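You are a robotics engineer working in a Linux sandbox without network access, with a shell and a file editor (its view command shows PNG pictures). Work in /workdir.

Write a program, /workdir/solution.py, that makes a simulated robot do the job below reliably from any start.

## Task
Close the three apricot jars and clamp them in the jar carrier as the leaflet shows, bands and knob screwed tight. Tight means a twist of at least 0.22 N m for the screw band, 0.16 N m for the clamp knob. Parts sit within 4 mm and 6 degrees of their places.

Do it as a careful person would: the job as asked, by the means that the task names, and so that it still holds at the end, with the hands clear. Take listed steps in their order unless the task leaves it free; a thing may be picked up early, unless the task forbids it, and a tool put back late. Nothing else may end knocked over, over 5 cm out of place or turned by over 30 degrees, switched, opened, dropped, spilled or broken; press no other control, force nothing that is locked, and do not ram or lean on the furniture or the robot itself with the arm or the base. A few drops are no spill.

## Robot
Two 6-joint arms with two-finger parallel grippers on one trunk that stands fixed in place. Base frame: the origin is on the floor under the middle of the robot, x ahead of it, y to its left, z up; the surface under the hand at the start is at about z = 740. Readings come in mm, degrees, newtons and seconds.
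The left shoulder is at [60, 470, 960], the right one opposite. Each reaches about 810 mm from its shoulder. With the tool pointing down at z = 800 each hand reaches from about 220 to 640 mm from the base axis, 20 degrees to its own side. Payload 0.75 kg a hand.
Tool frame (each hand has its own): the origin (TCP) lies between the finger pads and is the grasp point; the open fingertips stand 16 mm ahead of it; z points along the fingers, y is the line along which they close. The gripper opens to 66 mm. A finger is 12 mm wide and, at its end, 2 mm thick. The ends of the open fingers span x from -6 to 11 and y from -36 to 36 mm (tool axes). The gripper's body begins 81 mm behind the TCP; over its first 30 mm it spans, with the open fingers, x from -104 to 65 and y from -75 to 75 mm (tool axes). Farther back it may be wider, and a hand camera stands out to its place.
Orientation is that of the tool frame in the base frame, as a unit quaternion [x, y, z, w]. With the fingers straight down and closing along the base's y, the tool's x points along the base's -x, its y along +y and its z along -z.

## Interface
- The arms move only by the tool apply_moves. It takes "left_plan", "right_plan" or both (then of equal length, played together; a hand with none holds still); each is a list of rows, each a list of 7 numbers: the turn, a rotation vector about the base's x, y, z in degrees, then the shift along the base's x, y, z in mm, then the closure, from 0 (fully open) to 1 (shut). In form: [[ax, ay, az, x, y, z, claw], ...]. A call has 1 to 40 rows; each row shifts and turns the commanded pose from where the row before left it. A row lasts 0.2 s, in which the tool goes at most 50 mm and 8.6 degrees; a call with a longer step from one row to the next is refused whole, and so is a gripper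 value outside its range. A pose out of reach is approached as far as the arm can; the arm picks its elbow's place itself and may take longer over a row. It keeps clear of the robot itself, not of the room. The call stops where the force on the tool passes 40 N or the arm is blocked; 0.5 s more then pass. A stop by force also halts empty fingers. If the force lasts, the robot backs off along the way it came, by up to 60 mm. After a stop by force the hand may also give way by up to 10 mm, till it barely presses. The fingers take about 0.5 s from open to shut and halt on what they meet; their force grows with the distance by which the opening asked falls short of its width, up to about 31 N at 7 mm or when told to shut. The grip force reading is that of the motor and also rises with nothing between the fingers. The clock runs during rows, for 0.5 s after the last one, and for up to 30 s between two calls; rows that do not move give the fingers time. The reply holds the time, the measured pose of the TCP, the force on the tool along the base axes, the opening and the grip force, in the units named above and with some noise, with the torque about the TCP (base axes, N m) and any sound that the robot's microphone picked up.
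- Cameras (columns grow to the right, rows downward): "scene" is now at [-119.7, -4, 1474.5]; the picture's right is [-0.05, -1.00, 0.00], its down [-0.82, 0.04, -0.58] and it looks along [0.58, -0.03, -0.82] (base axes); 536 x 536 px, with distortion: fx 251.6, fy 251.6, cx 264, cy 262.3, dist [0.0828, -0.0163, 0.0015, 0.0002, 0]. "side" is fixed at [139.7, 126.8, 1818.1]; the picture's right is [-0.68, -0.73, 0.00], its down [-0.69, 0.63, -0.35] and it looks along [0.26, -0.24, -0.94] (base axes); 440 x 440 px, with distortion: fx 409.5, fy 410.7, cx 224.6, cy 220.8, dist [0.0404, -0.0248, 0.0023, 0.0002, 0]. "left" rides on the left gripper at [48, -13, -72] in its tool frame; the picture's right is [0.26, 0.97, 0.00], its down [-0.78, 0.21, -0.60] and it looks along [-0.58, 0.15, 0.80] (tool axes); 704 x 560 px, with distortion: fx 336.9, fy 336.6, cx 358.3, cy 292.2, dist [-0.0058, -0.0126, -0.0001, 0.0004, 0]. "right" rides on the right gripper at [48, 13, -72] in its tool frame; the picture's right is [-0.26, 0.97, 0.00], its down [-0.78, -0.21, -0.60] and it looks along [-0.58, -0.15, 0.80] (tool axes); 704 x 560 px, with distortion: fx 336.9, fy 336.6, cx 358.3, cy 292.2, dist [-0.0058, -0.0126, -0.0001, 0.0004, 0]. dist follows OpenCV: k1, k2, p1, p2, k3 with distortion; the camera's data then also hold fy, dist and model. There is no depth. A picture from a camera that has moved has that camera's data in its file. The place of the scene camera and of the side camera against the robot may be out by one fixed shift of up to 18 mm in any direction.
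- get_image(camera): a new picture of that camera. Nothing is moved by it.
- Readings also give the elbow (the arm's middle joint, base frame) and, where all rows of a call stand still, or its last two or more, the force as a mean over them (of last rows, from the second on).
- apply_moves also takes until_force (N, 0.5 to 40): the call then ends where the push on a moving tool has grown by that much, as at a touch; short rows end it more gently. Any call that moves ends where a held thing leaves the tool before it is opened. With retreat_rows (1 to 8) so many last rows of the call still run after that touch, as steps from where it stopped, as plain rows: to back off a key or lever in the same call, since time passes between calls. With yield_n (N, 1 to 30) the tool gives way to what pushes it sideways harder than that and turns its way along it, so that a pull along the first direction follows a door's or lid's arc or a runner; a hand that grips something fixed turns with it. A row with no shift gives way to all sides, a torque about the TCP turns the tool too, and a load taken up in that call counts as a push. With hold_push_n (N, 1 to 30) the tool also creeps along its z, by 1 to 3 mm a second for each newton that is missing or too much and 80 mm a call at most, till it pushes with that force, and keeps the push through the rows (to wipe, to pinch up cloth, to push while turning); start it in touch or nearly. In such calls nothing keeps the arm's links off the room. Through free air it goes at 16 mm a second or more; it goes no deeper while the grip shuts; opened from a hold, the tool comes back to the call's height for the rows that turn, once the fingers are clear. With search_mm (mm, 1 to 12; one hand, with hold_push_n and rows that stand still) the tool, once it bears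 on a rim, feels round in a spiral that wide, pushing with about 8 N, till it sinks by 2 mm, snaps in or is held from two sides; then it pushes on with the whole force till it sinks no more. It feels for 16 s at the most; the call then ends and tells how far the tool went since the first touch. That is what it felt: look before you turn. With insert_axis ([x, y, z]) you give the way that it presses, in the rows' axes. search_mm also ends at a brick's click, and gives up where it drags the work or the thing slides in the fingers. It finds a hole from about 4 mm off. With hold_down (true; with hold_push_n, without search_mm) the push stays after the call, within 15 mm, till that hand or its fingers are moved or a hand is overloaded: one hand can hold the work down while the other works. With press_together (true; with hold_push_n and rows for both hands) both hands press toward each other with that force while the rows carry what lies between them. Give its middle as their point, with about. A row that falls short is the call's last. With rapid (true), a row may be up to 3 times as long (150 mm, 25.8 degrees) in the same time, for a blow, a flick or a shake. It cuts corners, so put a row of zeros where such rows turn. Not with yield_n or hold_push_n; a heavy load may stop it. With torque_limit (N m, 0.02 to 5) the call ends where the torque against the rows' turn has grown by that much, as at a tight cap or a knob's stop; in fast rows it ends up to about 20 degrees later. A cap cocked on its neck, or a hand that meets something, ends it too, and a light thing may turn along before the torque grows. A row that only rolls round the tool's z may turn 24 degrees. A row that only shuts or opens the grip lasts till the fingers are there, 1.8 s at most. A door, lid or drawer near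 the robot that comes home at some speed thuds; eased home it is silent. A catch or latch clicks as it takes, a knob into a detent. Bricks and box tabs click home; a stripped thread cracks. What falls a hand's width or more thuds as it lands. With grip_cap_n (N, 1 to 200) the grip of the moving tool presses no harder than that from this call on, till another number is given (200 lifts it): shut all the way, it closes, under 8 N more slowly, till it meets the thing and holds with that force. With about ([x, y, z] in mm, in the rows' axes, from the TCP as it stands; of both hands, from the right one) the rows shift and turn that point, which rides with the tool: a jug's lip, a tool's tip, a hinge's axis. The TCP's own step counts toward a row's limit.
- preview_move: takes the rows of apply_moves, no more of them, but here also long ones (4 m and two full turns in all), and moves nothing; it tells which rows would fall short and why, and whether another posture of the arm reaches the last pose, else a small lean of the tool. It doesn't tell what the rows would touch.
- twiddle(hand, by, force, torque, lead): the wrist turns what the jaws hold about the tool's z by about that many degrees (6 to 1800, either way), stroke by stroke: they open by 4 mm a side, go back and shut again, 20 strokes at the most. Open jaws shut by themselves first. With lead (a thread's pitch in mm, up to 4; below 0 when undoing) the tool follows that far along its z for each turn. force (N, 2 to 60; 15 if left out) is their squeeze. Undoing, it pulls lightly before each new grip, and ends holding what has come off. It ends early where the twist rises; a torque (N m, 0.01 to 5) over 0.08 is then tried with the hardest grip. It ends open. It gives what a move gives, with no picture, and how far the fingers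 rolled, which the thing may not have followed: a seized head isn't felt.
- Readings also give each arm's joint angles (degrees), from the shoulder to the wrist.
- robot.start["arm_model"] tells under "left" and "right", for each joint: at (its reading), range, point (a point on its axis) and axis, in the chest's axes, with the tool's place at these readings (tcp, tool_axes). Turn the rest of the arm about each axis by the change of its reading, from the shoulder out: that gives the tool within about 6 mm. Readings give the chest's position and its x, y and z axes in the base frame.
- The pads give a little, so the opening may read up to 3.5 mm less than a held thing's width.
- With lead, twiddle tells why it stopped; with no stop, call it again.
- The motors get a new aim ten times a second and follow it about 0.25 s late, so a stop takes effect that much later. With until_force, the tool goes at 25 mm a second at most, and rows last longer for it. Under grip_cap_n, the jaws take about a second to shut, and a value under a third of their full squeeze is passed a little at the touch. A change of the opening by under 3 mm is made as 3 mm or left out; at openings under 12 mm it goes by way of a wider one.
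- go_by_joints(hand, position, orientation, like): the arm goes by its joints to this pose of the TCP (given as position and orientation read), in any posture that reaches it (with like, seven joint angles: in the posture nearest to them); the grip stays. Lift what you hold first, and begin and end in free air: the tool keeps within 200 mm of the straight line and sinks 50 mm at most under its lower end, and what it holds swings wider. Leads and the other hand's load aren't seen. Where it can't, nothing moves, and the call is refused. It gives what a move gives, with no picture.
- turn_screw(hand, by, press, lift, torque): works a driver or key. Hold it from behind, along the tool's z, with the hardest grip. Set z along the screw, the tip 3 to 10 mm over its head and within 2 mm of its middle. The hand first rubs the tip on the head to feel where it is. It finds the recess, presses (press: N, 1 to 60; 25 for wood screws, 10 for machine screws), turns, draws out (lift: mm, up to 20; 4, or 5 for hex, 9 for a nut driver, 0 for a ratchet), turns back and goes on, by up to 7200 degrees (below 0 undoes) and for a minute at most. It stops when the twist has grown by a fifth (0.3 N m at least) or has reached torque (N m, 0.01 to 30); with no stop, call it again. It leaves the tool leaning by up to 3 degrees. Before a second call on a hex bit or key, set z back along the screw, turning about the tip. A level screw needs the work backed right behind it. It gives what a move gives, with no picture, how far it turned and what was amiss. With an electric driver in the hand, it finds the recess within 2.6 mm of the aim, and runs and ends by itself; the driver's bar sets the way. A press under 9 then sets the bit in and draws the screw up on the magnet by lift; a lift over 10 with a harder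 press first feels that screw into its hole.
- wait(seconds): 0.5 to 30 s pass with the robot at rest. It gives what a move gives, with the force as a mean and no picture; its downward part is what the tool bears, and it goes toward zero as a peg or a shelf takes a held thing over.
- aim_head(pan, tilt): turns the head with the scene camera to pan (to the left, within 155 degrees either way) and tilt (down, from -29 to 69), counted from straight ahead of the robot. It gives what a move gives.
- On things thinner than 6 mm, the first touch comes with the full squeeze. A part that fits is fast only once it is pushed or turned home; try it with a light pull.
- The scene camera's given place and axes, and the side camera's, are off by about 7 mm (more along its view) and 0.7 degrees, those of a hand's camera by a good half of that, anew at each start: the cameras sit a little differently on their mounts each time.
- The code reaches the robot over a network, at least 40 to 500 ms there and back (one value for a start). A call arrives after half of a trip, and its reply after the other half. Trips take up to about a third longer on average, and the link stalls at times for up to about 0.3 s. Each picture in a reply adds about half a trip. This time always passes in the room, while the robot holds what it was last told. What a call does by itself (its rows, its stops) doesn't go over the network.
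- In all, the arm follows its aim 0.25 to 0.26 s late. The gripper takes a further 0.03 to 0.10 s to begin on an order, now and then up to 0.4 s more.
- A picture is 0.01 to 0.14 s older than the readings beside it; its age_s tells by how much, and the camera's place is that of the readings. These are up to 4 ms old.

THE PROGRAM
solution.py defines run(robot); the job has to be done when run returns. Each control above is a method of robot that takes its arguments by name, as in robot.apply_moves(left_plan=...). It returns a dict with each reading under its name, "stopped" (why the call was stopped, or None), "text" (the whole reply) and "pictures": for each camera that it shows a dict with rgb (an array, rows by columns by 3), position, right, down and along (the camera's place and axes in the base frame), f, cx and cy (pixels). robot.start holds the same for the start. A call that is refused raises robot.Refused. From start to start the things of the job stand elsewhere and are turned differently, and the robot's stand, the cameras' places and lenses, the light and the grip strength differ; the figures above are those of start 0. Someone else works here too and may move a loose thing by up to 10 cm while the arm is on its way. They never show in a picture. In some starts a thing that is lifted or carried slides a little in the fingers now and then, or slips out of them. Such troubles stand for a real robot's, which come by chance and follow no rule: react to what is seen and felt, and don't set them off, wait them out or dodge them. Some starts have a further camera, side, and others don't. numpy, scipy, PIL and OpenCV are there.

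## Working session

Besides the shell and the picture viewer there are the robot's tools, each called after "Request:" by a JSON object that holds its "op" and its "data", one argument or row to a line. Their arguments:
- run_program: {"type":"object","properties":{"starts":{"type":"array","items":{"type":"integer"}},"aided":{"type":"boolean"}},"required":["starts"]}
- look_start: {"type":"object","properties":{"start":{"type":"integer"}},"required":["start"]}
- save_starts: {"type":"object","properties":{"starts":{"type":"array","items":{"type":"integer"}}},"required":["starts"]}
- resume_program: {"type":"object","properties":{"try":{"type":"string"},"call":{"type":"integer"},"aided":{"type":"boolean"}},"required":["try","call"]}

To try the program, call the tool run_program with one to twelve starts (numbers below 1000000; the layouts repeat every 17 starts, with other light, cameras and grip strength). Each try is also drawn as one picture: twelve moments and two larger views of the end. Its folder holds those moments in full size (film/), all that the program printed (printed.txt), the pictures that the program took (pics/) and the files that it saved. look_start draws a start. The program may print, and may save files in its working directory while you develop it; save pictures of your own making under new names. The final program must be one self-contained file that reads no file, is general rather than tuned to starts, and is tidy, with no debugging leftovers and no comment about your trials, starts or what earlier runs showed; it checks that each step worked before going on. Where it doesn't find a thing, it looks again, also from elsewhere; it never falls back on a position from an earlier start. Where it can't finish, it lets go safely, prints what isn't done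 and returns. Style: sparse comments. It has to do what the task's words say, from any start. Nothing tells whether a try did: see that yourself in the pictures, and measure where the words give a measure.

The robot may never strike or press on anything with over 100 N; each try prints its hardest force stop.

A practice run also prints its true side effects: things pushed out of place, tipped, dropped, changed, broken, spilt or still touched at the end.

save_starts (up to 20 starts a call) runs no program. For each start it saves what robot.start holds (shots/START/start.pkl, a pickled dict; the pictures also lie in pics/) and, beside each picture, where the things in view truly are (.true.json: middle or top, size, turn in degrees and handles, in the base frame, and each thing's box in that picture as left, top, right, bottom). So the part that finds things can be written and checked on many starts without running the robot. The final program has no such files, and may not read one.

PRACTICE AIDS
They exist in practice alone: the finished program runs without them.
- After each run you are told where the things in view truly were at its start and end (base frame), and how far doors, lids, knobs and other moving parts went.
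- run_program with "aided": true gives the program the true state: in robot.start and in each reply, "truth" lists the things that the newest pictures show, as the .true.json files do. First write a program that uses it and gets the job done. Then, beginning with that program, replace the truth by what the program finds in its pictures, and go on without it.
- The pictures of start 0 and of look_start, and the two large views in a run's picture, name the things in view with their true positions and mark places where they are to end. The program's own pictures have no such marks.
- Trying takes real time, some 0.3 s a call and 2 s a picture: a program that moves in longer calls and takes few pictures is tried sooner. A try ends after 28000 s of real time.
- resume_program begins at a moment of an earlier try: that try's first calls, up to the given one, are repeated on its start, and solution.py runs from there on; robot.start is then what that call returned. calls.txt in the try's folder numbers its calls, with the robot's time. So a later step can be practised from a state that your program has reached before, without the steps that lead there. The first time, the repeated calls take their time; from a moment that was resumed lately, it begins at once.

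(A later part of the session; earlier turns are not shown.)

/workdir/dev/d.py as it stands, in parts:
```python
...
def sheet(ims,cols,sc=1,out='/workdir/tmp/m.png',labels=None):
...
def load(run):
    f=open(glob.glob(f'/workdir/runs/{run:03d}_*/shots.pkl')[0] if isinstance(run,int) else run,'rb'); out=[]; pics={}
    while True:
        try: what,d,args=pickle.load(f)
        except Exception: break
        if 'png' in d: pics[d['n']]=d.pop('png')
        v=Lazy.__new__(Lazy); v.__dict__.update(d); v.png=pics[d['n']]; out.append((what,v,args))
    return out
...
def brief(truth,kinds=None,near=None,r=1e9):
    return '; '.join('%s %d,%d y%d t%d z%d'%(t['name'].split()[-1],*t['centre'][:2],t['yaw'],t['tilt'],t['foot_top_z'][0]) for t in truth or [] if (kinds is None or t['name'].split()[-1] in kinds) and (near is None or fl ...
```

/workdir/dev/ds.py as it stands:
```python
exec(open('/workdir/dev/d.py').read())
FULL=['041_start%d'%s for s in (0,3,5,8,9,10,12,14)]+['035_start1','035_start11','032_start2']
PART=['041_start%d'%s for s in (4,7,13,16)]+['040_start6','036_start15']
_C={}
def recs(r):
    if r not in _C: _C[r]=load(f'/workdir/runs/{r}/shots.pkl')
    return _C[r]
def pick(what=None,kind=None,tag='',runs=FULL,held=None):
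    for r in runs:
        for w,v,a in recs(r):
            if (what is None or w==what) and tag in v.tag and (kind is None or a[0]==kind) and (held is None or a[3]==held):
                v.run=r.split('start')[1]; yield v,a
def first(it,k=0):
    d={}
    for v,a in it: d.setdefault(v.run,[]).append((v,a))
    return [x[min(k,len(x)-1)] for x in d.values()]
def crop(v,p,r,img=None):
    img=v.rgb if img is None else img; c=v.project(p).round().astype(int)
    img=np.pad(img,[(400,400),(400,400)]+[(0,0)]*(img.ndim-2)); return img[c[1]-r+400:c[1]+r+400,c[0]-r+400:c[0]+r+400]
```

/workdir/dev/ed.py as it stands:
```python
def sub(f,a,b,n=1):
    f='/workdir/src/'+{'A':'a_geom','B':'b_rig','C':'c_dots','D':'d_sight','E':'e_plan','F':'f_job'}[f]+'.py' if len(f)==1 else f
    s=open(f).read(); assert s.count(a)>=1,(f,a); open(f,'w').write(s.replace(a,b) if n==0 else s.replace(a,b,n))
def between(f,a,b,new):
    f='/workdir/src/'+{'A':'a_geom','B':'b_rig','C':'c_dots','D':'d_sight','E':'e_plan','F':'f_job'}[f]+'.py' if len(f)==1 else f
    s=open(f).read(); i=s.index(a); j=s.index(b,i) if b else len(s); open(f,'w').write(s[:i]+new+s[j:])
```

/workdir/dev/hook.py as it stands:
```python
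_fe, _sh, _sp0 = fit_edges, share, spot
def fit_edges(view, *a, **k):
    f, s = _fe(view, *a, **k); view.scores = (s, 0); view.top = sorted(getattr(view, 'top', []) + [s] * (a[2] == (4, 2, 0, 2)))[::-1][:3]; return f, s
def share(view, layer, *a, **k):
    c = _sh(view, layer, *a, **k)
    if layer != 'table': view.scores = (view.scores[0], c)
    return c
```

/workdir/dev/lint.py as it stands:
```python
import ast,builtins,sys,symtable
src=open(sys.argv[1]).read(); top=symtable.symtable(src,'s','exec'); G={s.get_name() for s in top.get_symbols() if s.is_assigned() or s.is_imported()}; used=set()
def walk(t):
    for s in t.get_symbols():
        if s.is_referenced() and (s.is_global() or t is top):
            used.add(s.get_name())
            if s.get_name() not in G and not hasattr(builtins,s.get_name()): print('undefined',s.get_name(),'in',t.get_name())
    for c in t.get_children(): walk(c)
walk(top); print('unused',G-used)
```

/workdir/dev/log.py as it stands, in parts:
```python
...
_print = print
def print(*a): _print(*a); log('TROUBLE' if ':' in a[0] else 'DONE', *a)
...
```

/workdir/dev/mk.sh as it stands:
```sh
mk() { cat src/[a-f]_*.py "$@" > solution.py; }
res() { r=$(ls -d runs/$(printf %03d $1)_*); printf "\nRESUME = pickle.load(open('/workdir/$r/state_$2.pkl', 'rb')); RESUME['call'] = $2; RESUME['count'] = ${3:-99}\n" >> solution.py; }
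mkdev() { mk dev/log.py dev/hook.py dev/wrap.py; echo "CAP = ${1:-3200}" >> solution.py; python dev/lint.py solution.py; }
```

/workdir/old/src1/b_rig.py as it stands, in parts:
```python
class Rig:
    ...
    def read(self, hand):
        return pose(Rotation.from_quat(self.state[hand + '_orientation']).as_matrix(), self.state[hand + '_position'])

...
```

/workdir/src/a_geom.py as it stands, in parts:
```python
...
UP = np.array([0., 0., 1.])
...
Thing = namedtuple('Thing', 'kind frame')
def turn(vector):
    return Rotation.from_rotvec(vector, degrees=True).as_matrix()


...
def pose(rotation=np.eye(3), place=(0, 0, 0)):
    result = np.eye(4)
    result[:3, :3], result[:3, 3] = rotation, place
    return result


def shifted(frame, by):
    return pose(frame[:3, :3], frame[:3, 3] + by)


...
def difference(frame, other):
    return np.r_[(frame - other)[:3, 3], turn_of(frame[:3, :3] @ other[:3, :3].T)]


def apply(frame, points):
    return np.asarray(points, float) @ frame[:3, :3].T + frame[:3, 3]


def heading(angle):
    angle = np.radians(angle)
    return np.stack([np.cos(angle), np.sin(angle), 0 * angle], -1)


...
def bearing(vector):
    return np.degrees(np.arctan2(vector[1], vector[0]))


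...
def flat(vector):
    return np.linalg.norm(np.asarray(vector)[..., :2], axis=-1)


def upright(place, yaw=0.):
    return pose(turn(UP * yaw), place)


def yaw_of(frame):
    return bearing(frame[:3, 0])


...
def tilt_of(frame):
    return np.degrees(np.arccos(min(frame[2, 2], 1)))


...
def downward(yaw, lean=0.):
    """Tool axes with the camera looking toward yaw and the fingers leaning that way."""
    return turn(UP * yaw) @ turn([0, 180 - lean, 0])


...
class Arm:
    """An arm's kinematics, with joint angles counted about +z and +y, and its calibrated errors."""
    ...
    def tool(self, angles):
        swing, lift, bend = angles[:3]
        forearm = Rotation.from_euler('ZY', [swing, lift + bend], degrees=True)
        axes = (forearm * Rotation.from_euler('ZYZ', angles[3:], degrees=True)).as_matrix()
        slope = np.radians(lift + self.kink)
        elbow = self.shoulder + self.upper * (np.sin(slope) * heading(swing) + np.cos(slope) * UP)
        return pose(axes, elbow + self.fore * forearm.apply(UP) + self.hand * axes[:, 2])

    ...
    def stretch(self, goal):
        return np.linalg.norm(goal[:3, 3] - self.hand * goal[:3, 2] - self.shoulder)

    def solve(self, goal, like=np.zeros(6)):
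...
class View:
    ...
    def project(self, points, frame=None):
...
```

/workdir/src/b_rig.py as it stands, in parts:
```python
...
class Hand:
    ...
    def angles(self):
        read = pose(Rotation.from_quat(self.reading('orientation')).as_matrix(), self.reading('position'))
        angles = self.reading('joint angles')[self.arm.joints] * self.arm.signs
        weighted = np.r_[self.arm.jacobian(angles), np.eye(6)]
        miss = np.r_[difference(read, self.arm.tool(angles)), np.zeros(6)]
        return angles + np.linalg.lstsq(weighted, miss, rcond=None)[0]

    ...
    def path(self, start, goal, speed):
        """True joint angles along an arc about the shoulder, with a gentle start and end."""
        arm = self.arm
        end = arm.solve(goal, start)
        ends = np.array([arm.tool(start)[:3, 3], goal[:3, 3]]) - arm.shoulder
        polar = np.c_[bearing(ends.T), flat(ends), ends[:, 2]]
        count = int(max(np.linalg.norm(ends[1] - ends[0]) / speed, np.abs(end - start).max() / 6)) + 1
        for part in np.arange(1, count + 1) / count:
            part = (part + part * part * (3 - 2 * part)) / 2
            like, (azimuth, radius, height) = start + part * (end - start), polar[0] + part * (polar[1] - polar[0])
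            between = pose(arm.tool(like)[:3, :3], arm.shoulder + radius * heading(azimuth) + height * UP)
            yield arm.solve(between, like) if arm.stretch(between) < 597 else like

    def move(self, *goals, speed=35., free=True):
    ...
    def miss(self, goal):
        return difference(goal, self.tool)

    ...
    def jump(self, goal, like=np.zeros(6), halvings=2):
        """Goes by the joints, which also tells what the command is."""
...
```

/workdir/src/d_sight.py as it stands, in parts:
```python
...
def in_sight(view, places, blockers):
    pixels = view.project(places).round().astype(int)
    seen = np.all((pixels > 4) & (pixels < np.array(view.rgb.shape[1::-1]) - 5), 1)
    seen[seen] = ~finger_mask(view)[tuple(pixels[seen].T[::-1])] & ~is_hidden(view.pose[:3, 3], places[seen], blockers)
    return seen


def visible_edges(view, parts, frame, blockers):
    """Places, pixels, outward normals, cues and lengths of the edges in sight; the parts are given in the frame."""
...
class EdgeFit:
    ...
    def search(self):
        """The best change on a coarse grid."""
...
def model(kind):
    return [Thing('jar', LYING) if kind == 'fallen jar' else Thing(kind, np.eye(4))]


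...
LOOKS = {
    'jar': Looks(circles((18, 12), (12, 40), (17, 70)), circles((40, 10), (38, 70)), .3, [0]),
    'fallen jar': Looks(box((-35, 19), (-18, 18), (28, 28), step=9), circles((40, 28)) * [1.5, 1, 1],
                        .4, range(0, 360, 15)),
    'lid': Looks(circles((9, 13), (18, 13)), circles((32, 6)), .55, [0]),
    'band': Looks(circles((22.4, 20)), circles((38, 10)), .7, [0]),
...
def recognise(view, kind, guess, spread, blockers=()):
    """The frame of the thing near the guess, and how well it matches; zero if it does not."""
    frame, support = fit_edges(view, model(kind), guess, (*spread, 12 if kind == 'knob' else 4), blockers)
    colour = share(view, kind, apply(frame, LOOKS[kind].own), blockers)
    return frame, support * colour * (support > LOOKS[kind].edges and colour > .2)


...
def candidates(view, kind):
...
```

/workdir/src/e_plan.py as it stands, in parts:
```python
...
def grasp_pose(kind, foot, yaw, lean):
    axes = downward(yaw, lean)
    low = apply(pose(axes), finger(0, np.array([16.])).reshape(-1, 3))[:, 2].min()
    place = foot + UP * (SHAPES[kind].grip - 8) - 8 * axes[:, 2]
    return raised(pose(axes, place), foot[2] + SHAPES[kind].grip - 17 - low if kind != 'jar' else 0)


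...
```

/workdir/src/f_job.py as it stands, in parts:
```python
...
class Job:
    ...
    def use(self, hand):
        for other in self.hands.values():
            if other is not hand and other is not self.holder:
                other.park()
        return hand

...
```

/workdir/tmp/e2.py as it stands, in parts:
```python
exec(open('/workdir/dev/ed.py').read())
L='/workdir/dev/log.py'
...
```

```bash
cd /workdir; for s in 27 22 6 7 11 16; do echo "== $s"; grep -E -B1 "TROUBLE|force|short|CAP|BAD|SOUND|refused" runs/043_start$s/out.txt | grep -v "^--" | cut -c1-170 | head -14; done; cat > tmp/a1.py <<'E'
exec(open('/workdir/dev/ds.py').read())
import re
def get(s,n): return [(v,a) for w,v,a in recs('043_start%d'%s) if v.n==n][-1]
L=[(26,211),(26,213),(31,100)]
for s in (27,22):
    L+=[(s,int(m[1])) for m in re.finditer(r'#(\d+) TROUBLE.*(held as|in sight)',open(f'/workdir/runs/043_start{s}/out.txt').read())]
sheet([get(*x)[0].rgb for x in L],3,.6,labels=L)
E
python tmp/a1.py
```

```text
== 27
114 #23 NONE jar shift/pick/grab [5.6 0. ]
114 #23 TROUBLE setting up the carrier: the jar is not where it was
810 #111 NONE lid fetch/shift/pick [100.   0.]
810 #111 TROUBLE setting on lid 3: the lid is not held as it should be
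1911 #188 m knob shift/pick/grab [-4.8 -2.8  6.6  0.  -0.  -1.7] [72.7 95.8]
1920 #189 TROUBLE setting on the knob: the table is not in sight
== 22
216 #31 NONE carrier prepare/station_carrier/inspect 0.32966396980976287
216 #31 TROUBLE setting up the carrier: the carrier is not where it was
485 #75 m jar <lambda>/fit/pick [-1.6  0.7 -3.  -0.6  0.1  0. ] [33.  79.5]
485 #75 TROUBLE setting on jar 2: the jar is not held as it should be
489 #75 SOUND heard: thud
574 #92 m fallen jar fetch/shift/pick [ 0.2  0.  -0.5  0.1 -0.3  0.1] [ 77.3 100. ]
583 #92 short put_aside/travel/move/_send2 , approached as far as the arm can: row 16 (row 16: the arm can't take that pose from this posture; short by 8
1974 #194 c <lambda>/tighten/inspect [ 0.2 -0.5 -0.  -0.  -0.1  0.3] 83
1979 #194 refused go_by_joints was refused: it found no way there; nothing moved
== 6
185 #40 c station_carrier/carry_carrier/grab [-0.6  1.3  2.  -0.4 -0.2  0.2] 67
200 #40 short travel/rise/move/_send2 , approached as far as the arm can: row 14 (row 14: the arm can't take that pose from this posture; short by 9
203 #40 short set_down/travel/move/_send2 , approached as far as the arm can: row 4 (row 4: the arm can't take that pose from this posture; short by 10.
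205 #41 short set_down/stand/move/_send2 , approached as far as the arm can: row 5 (row 5: the arm can't take that pose from this posture; short by 6.0
206 #41 short _logged/settle/move/_send2 , approached as far as the arm can: row 1 (row 1: the arm can't take that pose from this posture; short by 14.
211 #41 TROUBLE setting up the carrier: the left hand does not get to its place
431 #85 NONE jar fit/pick/grab [7.9 0. ]
431 #85 TROUBLE setting on jar 2: the jar is not where it was
== 7
267 #58 NONE jar fit/pick/grab [7.3 0. ]
267 #58 TROUBLE setting on jar 1: the jar is not where it was
1459 #176 m star fit/pick/grab [ 0.1  0.5  1.  -0.  -0.   0.2] [ 97.5 100. ]
1468 #176 force 5 pick/rise/move/_send2 stopped in row 5 (left hand): the held thing left the tool; the commanded pose is now the 
1468 #176 TROUBLE setting on the star: the left arm was stopped in row 5 (left hand): the held thing left the tool
== 11
785 #121 NONE band fit/pick/grab [7. 0.]
785 #121 TROUBLE setting on band 1: the band is not where it was
== 16
317 #61 NONE jar fit/pick/grab [0.4 0. ]
317 #61 TROUBLE setting on jar 2: the jar is not where it was
```

View /workdir/tmp/m.png

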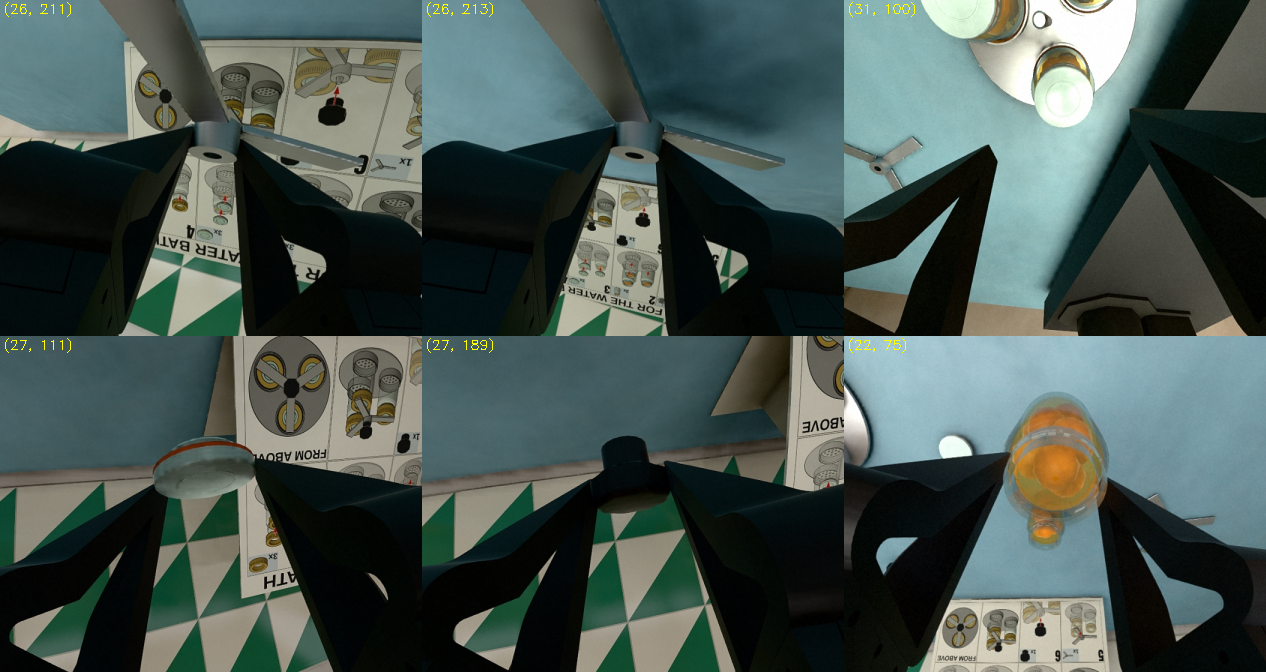

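```bash
cd /workdir; cat > dev/vv.py <<'E'
exec(open('/workdir/dev/ds.py').read())
import re
def get(s,n,run='043'): return [(v,a) for w,v,a in recs('%s_start%d'%(run,s)) if v.n==n][-1]
def draw(v,parts,frame,p,r,s,blockers=[]):
    places,px,n,c_,l=visible_edges(v,parts,frame,blockers); c=v.project(p).round().astype(int); k=s/(2*r)
    im=cv2.resize(crop(v,p,r),(s,s),interpolation=cv2.INTER_CUBIC); im=(255*(im/255)**.8).astype(np.uint8)
    for a in px:
        u=((a-c+r+.5)*k-.5); cv2.circle(im,tuple((u*16).round().astype(int)),16,(255,0,0),-1,cv2.LINE_AA,4)
    return im
E
cat > tmp/a1.py <<'E'
exec(open('/workdir/dev/vv.py').read())
for n in (74,75):
    v,a=get(22,n); print(n,v.width,v.tool[:3,3],a[1][:3,3],brief(v.truth,['jar']))
v,a=get(22,75)
for dz in (0,5,10,15,20,25):
    f,s=fit_edges(v,model('jar'),shifted(a[1],-dz*UP),(3,3,3,4)); print(dz,difference(f,a[1]),round(s,2))
ims=[]
for n in (100,145):
    v,a=get(31,n); f,s=fit_edges(v,model('lid'),a[1],(*a[2],4)); print(difference(f,a[1]),s,a[1][:3,3],v.pose[:3,3],brief(v.truth,['lid']))
    p=apply(a[1],[0,0,10]); ims+=[draw(v,model('lid'),a[1],p,70,420),draw(v,model('lid'),f,p,70,420)]
sheet(ims,2)
E
python tmp/a1.py; grep -n "^4[78][0-9] \|^49" runs/043_start22/out.txt | cut -c1-150;  grep " 4[78][0-9]\.[0-9] s" runs/043_start22/calls.txt
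```

```text
74 65.9 [363.4 337.4 868.5] [363.2 337.  740. ] jar 358,-5 y-133 t0 z748; jar 367,336 y13 t0 z740; jar 508,294 y66 t0 z740
75 45.6 [359.5 337.4 956.3] [358.5 337.4 891. ] jar 358,-5 y-133 t0 z748; jar 361,338 y15 t1 z862; jar 508,294 y66 t0 z740
0 [-1.6  0.8 -3.  -0.6  0.2  0. ] 0.36
5 [ -2.6   1.3 -13.5   0.3   1.   -0. ] 0.45
10 [ -2.2   1.1 -19.6   0.1   0.1  -0. ] 0.63
15 [ -2.2   1.2 -19.7   0.1   0.1  -0. ] 0.63
20 [ -1.7   1.  -28.3  -0.   -0.3   0. ] 0.86
25 [ -1.7   1.  -28.4  -0.   -0.3   0. ] 0.86
[-0.8  0.1 -4.  -1.2 -0.7 -0. ] 1.0 [277.6  42.  832. ] [ 292.    -0.7 1000.5] lid 356,-2 y79 t0 z832; lid 544,-261 y-89 t0 z740; lid 278,42 y-96 t0 z832
[-1.   3.4 -4.2 -1.4 -0.7  0. ] 0.9842225417467626 [277.4  42.1 832. ] [ 289.4    0.4 1003.7] lid 355,-2 y79 t0 z832; lid 277,-46 y-54 t0 z832; lid 278,46 y-98 t0 z832
29:471 #74 m jar fit/pick/grab [-0.1 -0.  -0.   0.  -0.  -0. ] [74.1 85.1]
30:485 #75 m jar <lambda>/fit/pick [-1.6  0.7 -3.  -0.6  0.1  0. ] [33.  79.5]
31:485 #75 TROUBLE setting on jar 2: the jar is not held as it should be
32:489 #75 SOUND heard: thud
238 470.6 s apply_moves
239 471.1 s get_image
240 473.0 s apply_moves
241 475.7 s apply_moves
242 477.7 s apply_moves
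243 479.6 s apply_moves
244 481.6 s apply_moves
245 484.7 s apply_moves
246 485.2 s get_image
247 486.9 s apply_moves
248 488.8 s apply_moves
```

```bash
cd /workdir; cat > tmp/a1.py <<'E'
exec(open('/workdir/dev/vv.py').read())
for s,ns in ((6,(39,40,41,42)),(26,(211,212,213,214,215,216)),(4,(105,106,107)),(22,(92,93,94))):
    st=pickle.load(open(f'/workdir/runs/043_start{s}/state_0.pkl','rb'))['start']
    for n in ns:
        try: v,a=get(s,n)
        except IndexError: continue
        arm=Arm(st,v.side); print(s,n,v.side,v.tag[-22:],v.angles,v.tool[:3,3],round(arm.stretch(arm.tool(v.angles))),round(tilt_of(v.tool@pose(turn([180,0,0])))))
print(arm.low,arm.high,arm.upper,arm.fore,arm.hand,arm.kink)
E
python tmp/a1.py; grep -h short runs/04[23]_start*/out.txt | awk '{print $4}' | sort | uniq -c; sed -n 1,14p runs/043_start6/out.txt | cut -c1-160
```

```text
6 39 left ier/carry_carrier/grab [-40.   26.   93.9  -3.8  10.5   1.2] [504.5  65.  929.1] 455 52
6 40 left ier/carry_carrier/grab [-39.6  28.1  94.4  -6.5   7.2   4.7] [509.4  65.5 911.7] 453 52
26 211 left fetch/shift/pick [-28.7  53.3  40.7  -1.3  46.8   2. ] [674.5 121.3 924. ] 586 42
26 212 left fetch/shift/put_aside [-24.6  17.7 102.7  -1.4  19.9   2. ] [547.3 238.2 929.4] 423 42
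26 213 left t_aside/set_down/stand [-24.6  32.3 113.7   2.6  -5.7  -1.8] [522.7 249.7 786.3] 379 42
26 214 left let_go/put_aside [-24.6  17.2 103.3  -1.6  19.6   2.2] [545.3 238.3 930.8] 421 42
26 215 left t_aside/set_down/stand [-24.4  32.4 113.3   5.3  -6.   -4. ] [525.2 248.5 788.1] 381 43
26 216 left let_go/put_aside [-24.8  17.4 103.6  -0.2  20.    1. ] [543.1 239.7 926.4] 419 41
4 105 left fetch/shift/pick [-36.4  17.7  97.5  30.9  74.6  63.7] [435.7 317.2 927. ] 442 29
4 106 left fetch/shift/put_aside [-13.3 -18.8 146.1 -16.6   1.7  25.5] [402.8 389.7 953.6] 233 51
4 107 left t_aside/set_down/stand [-12.9  20.1 160.2   1.6 -58.4  -2.6] [377.3 399.8 813.1] 162 58
22 92 left fetch/shift/pick [-11.8  17.4  94.4  -7.4  81.7 -32.2] [422.3 367.4 928.2] 453 17
22 93 left fetch/shift/put_aside [-11.6 -10.9 138.8  25.5   1.7 -35.1] [443.3 404.1 952.3] 268 50
22 94 left t_aside/set_down/stand [ -8.1  36.3 151.6   3.4 -81.4  -0.5] [431.1 423.  809.3] 205 73
[-168. -103.    7. -168. -102. -168.] [168.  69. 173. 168. 123. 168.] 305.8977116619214 299.9494290709686 199.72228218203398 11.221441650998653
      4 ,
      1 _logged/settle/move/_send2
      2 put_aside/travel/move/_send2
      1 set_down/stand/move/_send2
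      1 set_down/travel/move/_send2
      4 travel/rise/move/_send2
0 #0 setting up the carrier call 0
43 #14 found [539.8   4.2] -26 [[45.6 33.3 32.4]]
84 #28 cal [14] [561.8  17.5] -145.5
84 #28 stock l(456,-183) l(500,-385) l(601,-407) b(455,-299) s(567,266) k(545,-192) b(572,-337) b(697,-126) j(326,294) j(366,-22) j(327,119)
103 #30 m jar shift/pick/grab [ 0.  -0.7 -0.3 -0.  -0.  -0. ] [72.6 81.2]
112 #31 m jar clear/shift/pick [ 0.7 -0.3  0.7 -0.1 -0.4  0. ] [91.6 81.6]
119 #33 m jar put_aside/set_down/stand [ 0.1 -0.  -0.  -0.1  0.   0. ] [77.8 79.5]
142 #35 m jar shift/pick/grab [ 0.1  0.2  0.4 -0.  -0.   0. ] [73.4 76.6]
156 #36 m jar clear/shift/pick [ 0.7 -0.4  0.3 -0.3 -0.1  0. ] [89.5 83.2]
163 #38 m jar put_aside/set_down/stand [ 0.1 -0.  -0.1 -0.   0.  -0. ] [79.5 77.3]
185 #40 c station_carrier/carry_carrier/grab [-0.6  1.3  2.  -0.4 -0.2  0.2] 67
200 #40 short travel/rise/move/_send2 , approached as far as the arm can: row 14 (row 14: the arm can't take that pose from this posture; short by 9
203 #40 short set_down/travel/move/_send2 , approached as far as the arm can: row 4 (row 4: the arm can't take that pose from this posture; short by 10.
205 #41 short set_down/stand/move/_send2 , approached as far as the arm can: row 5 (row 5: the arm can't take that pose from this posture; short by 6.0
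```

```bash
cd /workdir; cat > tmp/a1.py <<'E'
exec(open('/workdir/dev/vv.py').read())
st=pickle.load(open(f'/workdir/runs/043_start6/state_0.pkl','rb'))['start']; arm=Arm(st,'left')
S=np.array([304.,0,740]); y=bearing(S-arm.shoulder)
for lean in (0,15,25,35,42,48,52):
    g=grasp_pose('carrier',S,y,lean); print(lean,[round(arm.solve(shifted(g,UP*h))[4]) for h in (0,22,120)],end=' | ')
    for d in (300,400,500,600,680):
        p=arm.shoulder*[1,1,0]+d*heading(y)+740*UP
        print(d,[round(arm.solve(grasp_pose(k,p,y,lean))[4]) for k in ('carrier','jar','lid')],end=' ')
    print()
E
python tmp/a1.py; python - <<'E'
import glob,re
for f in glob.glob('/workdir/runs/04[123]_start*/out.txt'):
    t=open(f).read(); m=re.search(r'cal \[\d+\] \[(.*?)\]',t)
    if m: print(f.split('/')[-2][2:],m[1].split(),end='; ')
E
```

```text
0 [73, 76, 94] | 300 [49, 38, 29] 400 [56, 48, 41] 500 [68, 61, 55] 600 [99, 88, 82] 680 [98, 94, 90] 
15 [49, 52, 68] | 300 [31, 17, 6] 400 [36, 26, 18] 500 [45, 37, 31] 600 [61, 53, 49] 680 [84, 79, 74] 
25 [33, 36, 53] | 300 [17, 1, -10] 400 [21, 10, 2] 500 [30, 21, 15] 600 [43, 35, 31] 680 [64, 56, 51] 
35 [17, 20, 37] | 300 [2, -17, -30] 400 [6, -7, -15] 500 [14, 4, -2] 600 [26, 18, 13] 680 [40, 33, 29] 
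42 [5, 9, 26] | 300 [-10, -31, -45] 400 [-6, -19, -28] 500 [2, -7, -14] 600 [14, 6, 1] 680 [27, 20, 16] 
48 [-5, -1, 16] | 300 [-22, -45, -59] 400 [-17, -31, -39] 500 [-8, -18, -24] 600 [4, -4, -9] 680 [16, 9, 6] 
52 [-12, -8, 9] | 300 [-31, -55, -68] 400 [-24, -38, -47] 500 [-15, -25, -31] 600 [-3, -11, -15] 680 [9, 3, -1] 
3_start4 ['515.5', '-49.8']; 2_start4 ['480.7', '-90.6']; 2_start16 ['399.5', '40.2']; 2_start7 ['370.2', '71.2']; 1_start9 ['411.6', '-71.9']; 1_start10 ['478.5', '-184.6']; 2_start6 ['561.8', '18.9']; 2_start2 ['323.2', '-8.']; 3_start25 ['594.5', '31.2']; 2_start13 ['580.2', '70.6']; 1_start5 ['574.6', '115.7']; 3_start16 ['398.2', '39.2']; 1_start4 ['515.1', '-49.8']; 3_start26 ['411.5', '-72.']; 2_start22 ['576.9', '115.3']; 2_start1 ['380.4', '82.4']; 3_start29 ['453.2', '-13.4']; 1_start14 ['557.9', '-10.9']; 2_start11 ['374.5', '-31.7']; 3_start31 ['558.3', '-10.']; 3_start6 ['561.8', '17.5']; 3_start11 ['373.', '-32.9']; 2_start27 ['470.4', '-173.7']; 1_start3 ['568.2', '-85.4']; 3_start7 ['371.5', '71.1']; 1_start7 ['370.7', '71.3']; 3_start20 ['569.9', '-85.3']; 3_start27 ['470.9', '-174.2']; 2_start15 ['522.1', '44.3']; 1_start12 ['451.9', '-13.6']; 1_start0 ['485.9', '-93.5']; 3_start22 ['576.9', '115.5']; 1_start16 ['399.', '39.3']; 1_start13 ['579.4', '71.2']; 1_start8 ['593.', '32.']; 2_start17 ['487.4', '-93.3']; 
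```

```bash
cd /workdir; cat > tmp/e3.py <<'E'
exec(open('/workdir/dev/ed.py').read())
sub('B','''        for part in np.arange(1, count + 1) / count:
''','''        singular = start[4] * end[4] < 0 or min(abs(start[4]), abs(end[4])) < 12    # the wrist is about straight
        for part in np.arange(1, count + 1) / count:
''')
sub('B',"yield arm.solve(between, like) if arm.stretch(between) < 597 else like","yield like if singular or arm.stretch(between) > 597 else arm.solve(between, like)")
E
python tmp/e3.py; cat > dev/x20.py <<'E'
def run(robot):
    job = Job(robot); h = job.hands['left']; job.use(h); rng = np.random.default_rng(0)
    np.set_printoptions(precision=1, suppress=True)
    for k in range(10):
        h.arm.error[:6] = rng.normal(size=6) * [.5, .2, .2, 2, 1.5, 1.5]
        y = -40 + rng.normal() * 1.5; p = h.arm.shoulder * [1, 1, 0] + rng.uniform(490, 540) * heading(-40) + 800 * UP
        lo = pose(downward(y, rng.uniform(36, 46)), p); hi = shifted(lo, 130 * UP)
        h.jump(hi, np.zeros(6))
        for g in (lo, hi):
            want = h.arm.solve(g, h.angles + h.arm.error[:6]) - h.arm.error[:6]
            h.move(g, speed=20.); t = h.link.state['text']
            _print(k, want[3:], h.angles[3:], h.miss(g), t.split('out of reach')[1][40:150].split('\n')[0] if 'out of reach' in t else '')
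E
. dev/mk.sh; mk dev/log.py dev/x20.py
```

```text
(no output)
```

Request:
{"op": "run_program", "data": {
  "starts": [0],
  "aided": true
}}

```text
start 0: the program crashed; ended at 8 s after 4 calls; force stops 1, the hardest at 40 N; side effects: none; picture: runs/044_start0/film.png
truly, at the start (base frame, mm): jar carrier middle [488.0, -92.0, 806.0], turned -84.0 degrees; apricot jar middle [564.0, -260.0, 785.0], turned -97.0 degrees; sealing lid middle [640.0, -57.0, 746.0], turned -25.0 degrees; apricot jar middle [448.0, 80.0, 785.0], turned -76.0 degrees; sealing lid middle [265.0, -424.0, 746.0], turned -162.0 degrees; apricot jar middle [380.0, 371.0, 785.0], turned 120.0 degrees; sealing lid middle [738.0, -309.0, 746.0], turned 24.0 degrees; clamp star middle [528.0, 243.0, 748.0], turned 94.0 degrees; screw band middle [475.0, -589.0, 750.0], turned -55.0 degrees; screw band middle [331.0, -330.0, 750.0], turned 1.0 degrees; screw band middle [543.0, -344.0, 750.0], turned -71.0 degrees; clamp knob middle [454.0, -346.0, 754.0], turned -42.0 degrees
truly, at the end (base frame, mm): jar carrier middle [488.0, -92.0, 806.0], turned -84.0 degrees; apricot jar middle [564.0, -260.0, 785.0], turned -97.0 degrees; sealing lid middle [640.0, -57.0, 746.0], turned -25.0 degrees; apricot jar middle [459.0, 74.0, 785.0], turned -75.0 degrees; sealing lid middle [265.0, -424.0, 746.0], turned -162.0 degrees; apricot jar middle [380.0, 371.0, 785.0], turned 120.0 degrees; sealing lid middle [738.0, -309.0, 746.0], turned 24.0 degrees; clamp star middle [528.0, 243.0, 748.0], turned 94.0 degrees; screw band middle [475.0, -589.0, 750.0], turned -55.0 degrees; screw band middle [331.0, -330.0, 750.0], turned 1.0 degrees; screw band middle [543.0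, -344.0, 750.0], turned -71.0 degrees; clamp knob middle [454.0, -346.0, 754.0], turned -42.0 degrees; leaflet middle [890.0, -66.0, 873.0], turned -92.0 degrees
0 [-30.8  -2.6  28. ] [-22.6  -3.   16.9] [ -8.5  18.6 -42.8   5.4   2.7  -1.2] 
Traceback (most recent call last):
  File "solution.py", line 1626, in run
    h.move(g, speed=20.); t = h.link.state['text']
    ~~~~~~^^^^^^^^^^^^^^
  File "solution.py", line 338, in move
    self.send(commands)
    ~~~~~~~~~^^^^^^^^^^
  File "solution.py", line 1592, in _send2
    try: _send(self, *a, **k)
         ~~~~~^^^^^^^^^^^^^^^
  File "solution.py", line 312, in send
    raise Stopped(f'the {self.side} arm was {reply["stopped"].split(";")[0]}')
<run_path>.Stopped: the left arm was stopped in row 2 (left hand): the force on the tool passed its limit at 40 N (the readings are from after the stop)
```

```bash
cd /workdir; sed -i 's/+ 800 \* UP/+ 930 * UP/; s/rng.uniform(36, 46)/rng.uniform(62, 72)/; s/rng.uniform(490, 540)/rng.uniform(520, 560)/; s/range(10)/range(12)/' dev/x20.py; . dev/mk.sh; mk dev/log.py dev/x20.py
```

```text
(no output)
```

Request:
{"op": "run_program", "data": {
  "starts": [0],
  "aided": true
}}

```text
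start 0: the program ran to its end; ended at 93 s after 37 calls; force stops 0; side effects: none; picture: runs/045_start0/film.png
truly, at the start (base frame, mm): jar carrier middle [488.0, -92.0, 806.0], turned -84.0 degrees; apricot jar middle [564.0, -260.0, 785.0], turned -97.0 degrees; sealing lid middle [640.0, -57.0, 746.0], turned -25.0 degrees; apricot jar middle [448.0, 80.0, 785.0], turned -76.0 degrees; sealing lid middle [265.0, -424.0, 746.0], turned -162.0 degrees; apricot jar middle [380.0, 371.0, 785.0], turned 120.0 degrees; sealing lid middle [738.0, -309.0, 746.0], turned 24.0 degrees; clamp star middle [528.0, 243.0, 748.0], turned 94.0 degrees; screw band middle [475.0, -589.0, 750.0], turned -55.0 degrees; screw band middle [331.0, -330.0, 750.0], turned 1.0 degrees; screw band middle [543.0, -344.0, 750.0], turned -71.0 degrees; clamp knob middle [454.0, -346.0, 754.0], turned -42.0 degrees
truly, at the end (base frame, mm): jar carrier middle [488.0, -92.0, 806.0], turned -84.0 degrees; apricot jar middle [564.0, -260.0, 785.0], turned -97.0 degrees; sealing lid middle [640.0, -57.0, 746.0], turned -25.0 degrees; apricot jar middle [448.0, 80.0, 785.0], turned -76.0 degrees; sealing lid middle [265.0, -424.0, 746.0], turned -162.0 degrees; apricot jar middle [380.0, 371.0, 785.0], turned 120.0 degrees; sealing lid middle [738.0, -309.0, 746.0], turned 24.0 degrees; clamp star middle [528.0, 243.0, 748.0], turned 94.0 degrees; screw band middle [475.0, -589.0, 750.0], turned -55.0 degrees; screw band middle [331.0, -330.0, 750.0], turned 1.0 degrees; screw band middle [543.0, -344.0, 750.0], turned -71.0 degrees; clamp knob middle [454.0, -346.0, 754.0], turned -42.0 degrees
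0 [ -7.  -22.8   4.6] [ -7.2 -22.7   4.8] [ 0.9  0.6  0.4 -0.1 -0.1  0.1] 
0 [-85.7  -1.9  83.8] [-80.8  -1.9  79. ] [-0.  -0.2  0.7 -0.   0.1  0. ] 
1 [  8.5 -22.7  -1.1] [  8.6 -22.2  -1. ] [ 0.1  0.2  0.1 -0.3 -0.1  0.1] 
1 [ 98.4  -1.2 -91.3] [ 88.5  -1.4 -81.2] [-0.1 -0.8  3.1 -0.1 -0.1  0.1] 
2 [ -6.4 -31.6   1.9] [ -6.2 -31.3   1.9] [ 0.9 -0.2 -0.4 -0.2 -0.1  0.2] 
2 [-15.9  -7.8  11.9] [-19.1  -7.8  14.9] [-0.6 -0.3  4.1 -0.4 -0.3 -0.4] 
3 [ -1.2 -20.1   2.7] [ -1.  -19.7   2.7] [ 0.6  0.3  0.3 -0.2 -0.2  0.1] 
3 [ 21.1   3.7 -19.3] [ 16.8   3.7 -14.9] [ 1.1 -0.9  3.1 -0.3 -0.3  0.2] 
4 [-10.3 -20.7   3.2] [-10.5 -20.3   3.7] [-0.  -0.8  0.7 -0.4 -0.1  0. ] 
4 [ 58.6   5.1 -65. ] [ 54.1   4.8 -60.5] [ 0.3 -1.4  1.9 -0.2 -0.3  0.1] 
5 [  5.6 -16.9  -8.2] [  4.6 -16.1  -7.4] [ 0.1 -0.4  0.1 -0.3 -0.3 -0.3] 
5 [-19.8   6.5  16.7] [-20.9   6.7  18. ] [ 0.1 -0.5  1.9 -0.2 -0.1  0.2] 
6 [  1.5 -16.1  -1.3] [  0.4 -15.7  -0.5] [-0.5 -0.  -0.7 -0.1 -0.1 -0.3] 
6 [-9.5  8.1  9.5] [-7.6  8.4  7.6] [ 0.  -1.6  2.9 -0.4 -0.4 -0.2] 
7 [  6.3 -32.6  -7.5] [  6.5 -32.3  -7.5] [ 1.3  1.4  0.3 -0.2 -0.1  0.3] 
7 [ 32.2 -10.3 -34.4] [ 31.7 -10.1 -34. ] [ 1.  -1.4  2.3 -0.2 -0.4 -0.2] 
8 [  2.4 -23.2  -1.2] [  3.2 -22.7  -2. ] [ 1.   0.9 -0.2 -0.1 -0.3  0.3] 
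8 [-8.9  0.5 10.1] [-7.7  0.6  9. ] [-0.1  0.5  1.9 -0.2 -0.2  0.1] 
9 [ -3.1 -30.8   3.1] [ -3.1 -30.9   3.3] [-1.4  0.6  1.  -0.1  0.1 -0. ] 
9 [-19.7  -8.3  20.3] [-22.4  -8.1  22.9] [ 0.9 -0.6  1.9 -0.3 -0.4 -0.2] 
10 [  0.6 -22.5  -0.9] [  0.4 -21.4  -0.7] [-1.   0.5  0.4 -0.4 -0.5 -0.1] 
10 [ 19.5   0.7 -19.7] [ 15.1   0.1 -15.4] [ 2.7 -0.4  3.8 -0.  -0.2  0.3] 
11 [  6.  -27.9  -5.2] [  6.3 -27.9  -5.3] [-0.4  0.6  0.5 -0.1  0.1  0.2] 
11 [ 31.2  -3.9 -31. ] [ 34.4  -3.4 -34.2] [-0.5 -1.5  2.4 -0.4 -0.5 -0.1]
```

```bash
cd /workdir; cat > tmp/a1.py <<'E'
exec(open('/workdir/dev/vv.py').read())
np.set_printoptions(precision=2)
ims=[]
for lo in (73,89):
  for n in range(lo,lo+7):
    v,a=get(4,n); known=[Thing(*h) for h in a[0]]
    for kind in ('jar','fallen jar'):
        looks=LOOKS[kind]
        for g in candidates(v,kind):
            if flat(g[:2,3]-[480,340])>90: continue
            f,m=recognise(v,kind,g,(3,1,0),known); sc=v.scores
            vis=in_sight(v,apply(f,looks.own),known).mean()
            ap=share(v,'table',apply(f,looks.around),[Thing(p,f@l) for p,l in model(kind)])
            if sc[0]>.3: print(n,kind,f[:2,3].round(),round(yaw_of(f)),np.array([*sc,vis,ap]))
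    if lo==73: ims.append(crop(v,np.array([480,340,780.]),110))
sheet(ims,4,1.3)
E
python tmp/a1.py
```

```text
73 jar [508. 346.] 0 [0.5  0.89 1.   0.62]
73 fallen jar [525. 338.] 150 [0.55 0.96 1.   0.69]
73 fallen jar [533. 333.] -31 [0.57 0.96 1.   0.73]
74 jar [444. 331.] 0 [0.34 0.9  1.   0.57]
74 fallen jar [444. 336.] 70 [0.62 1.   1.   0.86]
74 fallen jar [441. 328.] -108 [0.52 0.95 1.   0.93]
74 fallen jar [519. 330.] -76 [0.36 0.89 0.71 0.88]
75 jar [443. 332.] 0 [0.43 1.   1.   0.69]
75 jar [507. 346.] 0 [0.66 0.7  1.   0.73]
75 fallen jar [439. 322.] -114 [0.59 0.99 1.   0.83]
75 fallen jar [445. 335.] 67 [0.75 0.99 1.   0.77]
75 fallen jar [510. 344.] -85 [0.38 0.57 1.   0.9 ]
77 jar [512. 348.] 0 [0.51 0.97 1.   0.72]
77 fallen jar [444. 335.] 68 [0.5  0.99 1.   0.87]
77 fallen jar [439. 324.] -108 [0.4  0.99 1.   0.94]
77 fallen jar [532. 348.] -2 [0.4  0.92 1.   0.76]
77 fallen jar [531. 348.] -178 [0.34 0.77 1.   0.81]
78 jar [440. 326.] 0 [0.42 0.96 1.   0.79]
78 jar [510. 349.] 0 [0.5  0.89 1.   0.75]
78 fallen jar [440. 327.] -116 [0.42 1.   1.   0.92]
78 fallen jar [444. 334.] 67 [0.69 1.   1.   0.87]
78 fallen jar [525. 363.] 47 [0.39 0.91 1.   0.91]
78 fallen jar [527. 365.] -137 [0.31 0.7  1.   0.71]
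79 jar [437. 316.] 0 [0.33 0.94 0.96 0.57]
79 fallen jar [442. 334.] 65 [0.65 1.   1.   0.7 ]
79 fallen jar [438. 323.] -117 [0.39 1.   1.   0.9 ]
89 jar [510. 344.] 0 [0.66 0.9  0.78 0.71]
89 fallen jar [531. 337.] -16 [0.75 0.99 0.8  0.67]
89 fallen jar [533. 334.] 156 [0.41 0.98 0.8  0.71]
90 jar [434. 327.] 0 [0.34 0.93 1.   0.67]
90 jar [510. 344.] 0 [0.51 0.83 1.   0.77]
90 fallen jar [443. 336.] 69 [0.58 1.   1.   0.93]
90 fallen jar [441. 329.] -108 [0.5  0.96 1.   0.92]
90 fallen jar [524. 326.] -58 [0.32 0.78 1.   1.  ]
90 fallen jar [522. 330.] 125 [0.31 0.6  1.   1.  ]
91 jar [509. 344.] 0 [0.68 0.72 1.   0.95]
91 fallen jar [509. 325.] -97 [0.36 0.78 1.   1.  ]
93 jar [424. 324.] 0 [0.38 0.8  1.   0.7 ]
93 jar [514. 347.] 0 [0.5  0.93 1.   0.79]
93 fallen jar [443. 336.] 70 [0.44 0.99 1.   0.87]
93 fallen jar [440. 327.] -108 [0.36 0.97 1.   0.88]
93 fallen jar [529. 353.] 28 [0.44 0.92 1.   0.91]
93 fallen jar [531. 356.] -154 [0.36 0.74 1.   0.82]
94 jar [437. 321.] 0 [0.52 0.99 1.   0.77]
94 jar [509. 346.] 0 [0.59 0.92 1.   0.68]
94 fallen jar [438. 322.] -117 [0.38 0.99 1.   0.92]
94 fallen jar [444. 334.] 67 [0.7  0.99 1.   0.86]
94 fallen jar [524. 360.] 47 [0.44 0.93 1.   1.  ]
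94 fallen jar [515. 352.] -133 [0.41 0.94 1.   0.82]
```

```bash
cd /workdir; sed -n 9,16p runs/043_start22/out.txt | cut -c1-150; sed -n 2,9p runs/043_start27/out.txt | cut -c1-170; cat > tmp/a1.py <<'E'
exec(open('/workdir/dev/vv.py').read())
for n in (30,31,33):
    v,a=get(22,n); print(n,v.tag,brief(v.truth,['carrier']),a[0][:2,3] if n<32 else '')
for n in (22,23):
    v,a=get(27,n); print(n,v.side,v.tag,brief(v.truth,['jar']),a[1][:2,3] if n==23 else '')
v,a=get(4,104)
for fl in (0,180):
    f,s=fit_edges(v,model('fallen jar'),a[1]@upright([0,0,0],fl),(5,2.5,0,4)); print(fl,f[:3,3],yaw_of(f),s)
E
python tmp/a1.py; grep -h "not where it was" runs/04[123]_start*/out.txt | cut -c1-90 | sort -n | awk '{printf "%s ", $1; $1="";$2="";$3=""; printf "%s; ", $0}' | sed 's/setting //g; s/is not where it was//g'
```

```text
216 #31 NONE carrier prepare/station_carrier/inspect 0.32966396980976287
216 #31 TROUBLE setting up the carrier: the carrier is not where it was
276 #45 found [303.   -6.8] -6 [[81.3 81.1 41.8]]
276 #45 stock l(393,187) l(452,-70) b(607,-265) s(590,512) k(607,-55) l(517,-338) b(434,-218) b(285,-248) j(506,295) j(366,339) j(335,468)
276 #45 setting up the carrier call 140
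293 #47 c station_carrier/turn_carrier/grab [ 3.9  0.2 -0.2  0.3  0.1 -0.1] 85
327 #49 c prepare/station_carrier/inspect [ 1.2 -2.2 -0.6  0.4  0.  -0.5] 87
383 #63 cal [7, 14] [303.4  -2.6] -121.0
58 #14 found [ 493.9 -211.7] -6 [[68.  67.6 42. ]]
90 #21 cal [6] [ 470.9 -174.2] -122.2
90 #21 stock b(561,-407) l(696,-163) b(681,-363) l(609,-552) l(282,-337) k(720,-267) s(527,51) j(419,23) b(296,-472) j(387,123) j(483,238)
114 #23 NONE jar shift/pick/grab [5.6 0. ]
114 #23 TROUBLE setting up the carrier: the jar is not where it was
177 #37 found [ 471.8 -173.6] -2 [[79.1 70.3 47.5]]
177 #37 stock b(678,-365) l(608,-551) l(282,-339) b(561,-407) l(695,-165) b(296,-473) s(531,56) k(721,-267) j(337,14) j(377,126) j(482,233)
177 #37 setting up the carrier call 88
114    up the carrier: the jar ; 144    up the carrier: the carrier ; 157    up the carrier: the carrier ; 216    up the carrier: the carrier ; 267    on jar 1: the jar ; 314    on jar 2: the jar ; 317    on jar 2: the jar ; 334    on jar 1: the jar ; 387    on jar 2: the jar ; 414    on jar 3: the jar ; 431    on jar 2: the jar ; 440    on lid 2: the lid ; 785    on band 1: the band ; 982    on jar 1: the jar ; Traceback (most recent call last):
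  File "/workdir/tmp/a1.py", line 3, in <module>
    v,a=get(22,n); print(n,v.tag,brief(v.truth,['carrier']),a[0][:2,3] if n<32 else '')
        ~~~^^^^^^
  File "<string>", line 3, in get
IndexError: list index out of range
```

```bash
cd /workdir; sed -i 's/for n in (30,31,33)/for n in (29,31,33)/' tmp/a1.py; sed -n 5,8p runs/043_start22/out.txt | cut -c1-150; python tmp/a1.py
```

```text
114 #24 m jar shift/pick/grab [-0.5 -0.   0.2 -0.  -0.  -0. ] [79.2 85. ]
129 #25 m jar clear/shift/pick [ 0.1 -0.2  0.  -0.1 -0.1 -0. ] [91.6 77.8]
138 #27 m jar put_aside/set_down/stand [-0.1 -0.  -0.  -0.   0.1 -0. ] [83.4 74. ]
165 #29 c station_carrier/carry_carrier/grab [ 0.6 -0.4 -0.3  0.2  0.2  0. ] 74
29 station_carrier/carry_carrier/grab carrier 577,112 y66 t0 z740 [576.9 115.5]
31 prepare/station_carrier/inspect carrier 306,-9 y23 t0 z740 [303.9  -3.7]
33 take_stock/survey carrier 306,-9 y23 t0 z740 
22 left shift/pick/grab jar 433,23 y83 t0 z740; jar 493,243 y31 t0 z740; jar 398,130 y137 t0 z740 
23 left shift/pick/grab jar 354,13 y80 t0 z740; jar 493,243 y31 t0 z740; jar 398,130 y137 t0 z740 [434.9  20.5]
0 [438.5 321.  738.5] -112.5363394015257 0.49778407469846286
180 [444.3 334.6 739.9] 67.27896421278922 0.7694591123466444
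```

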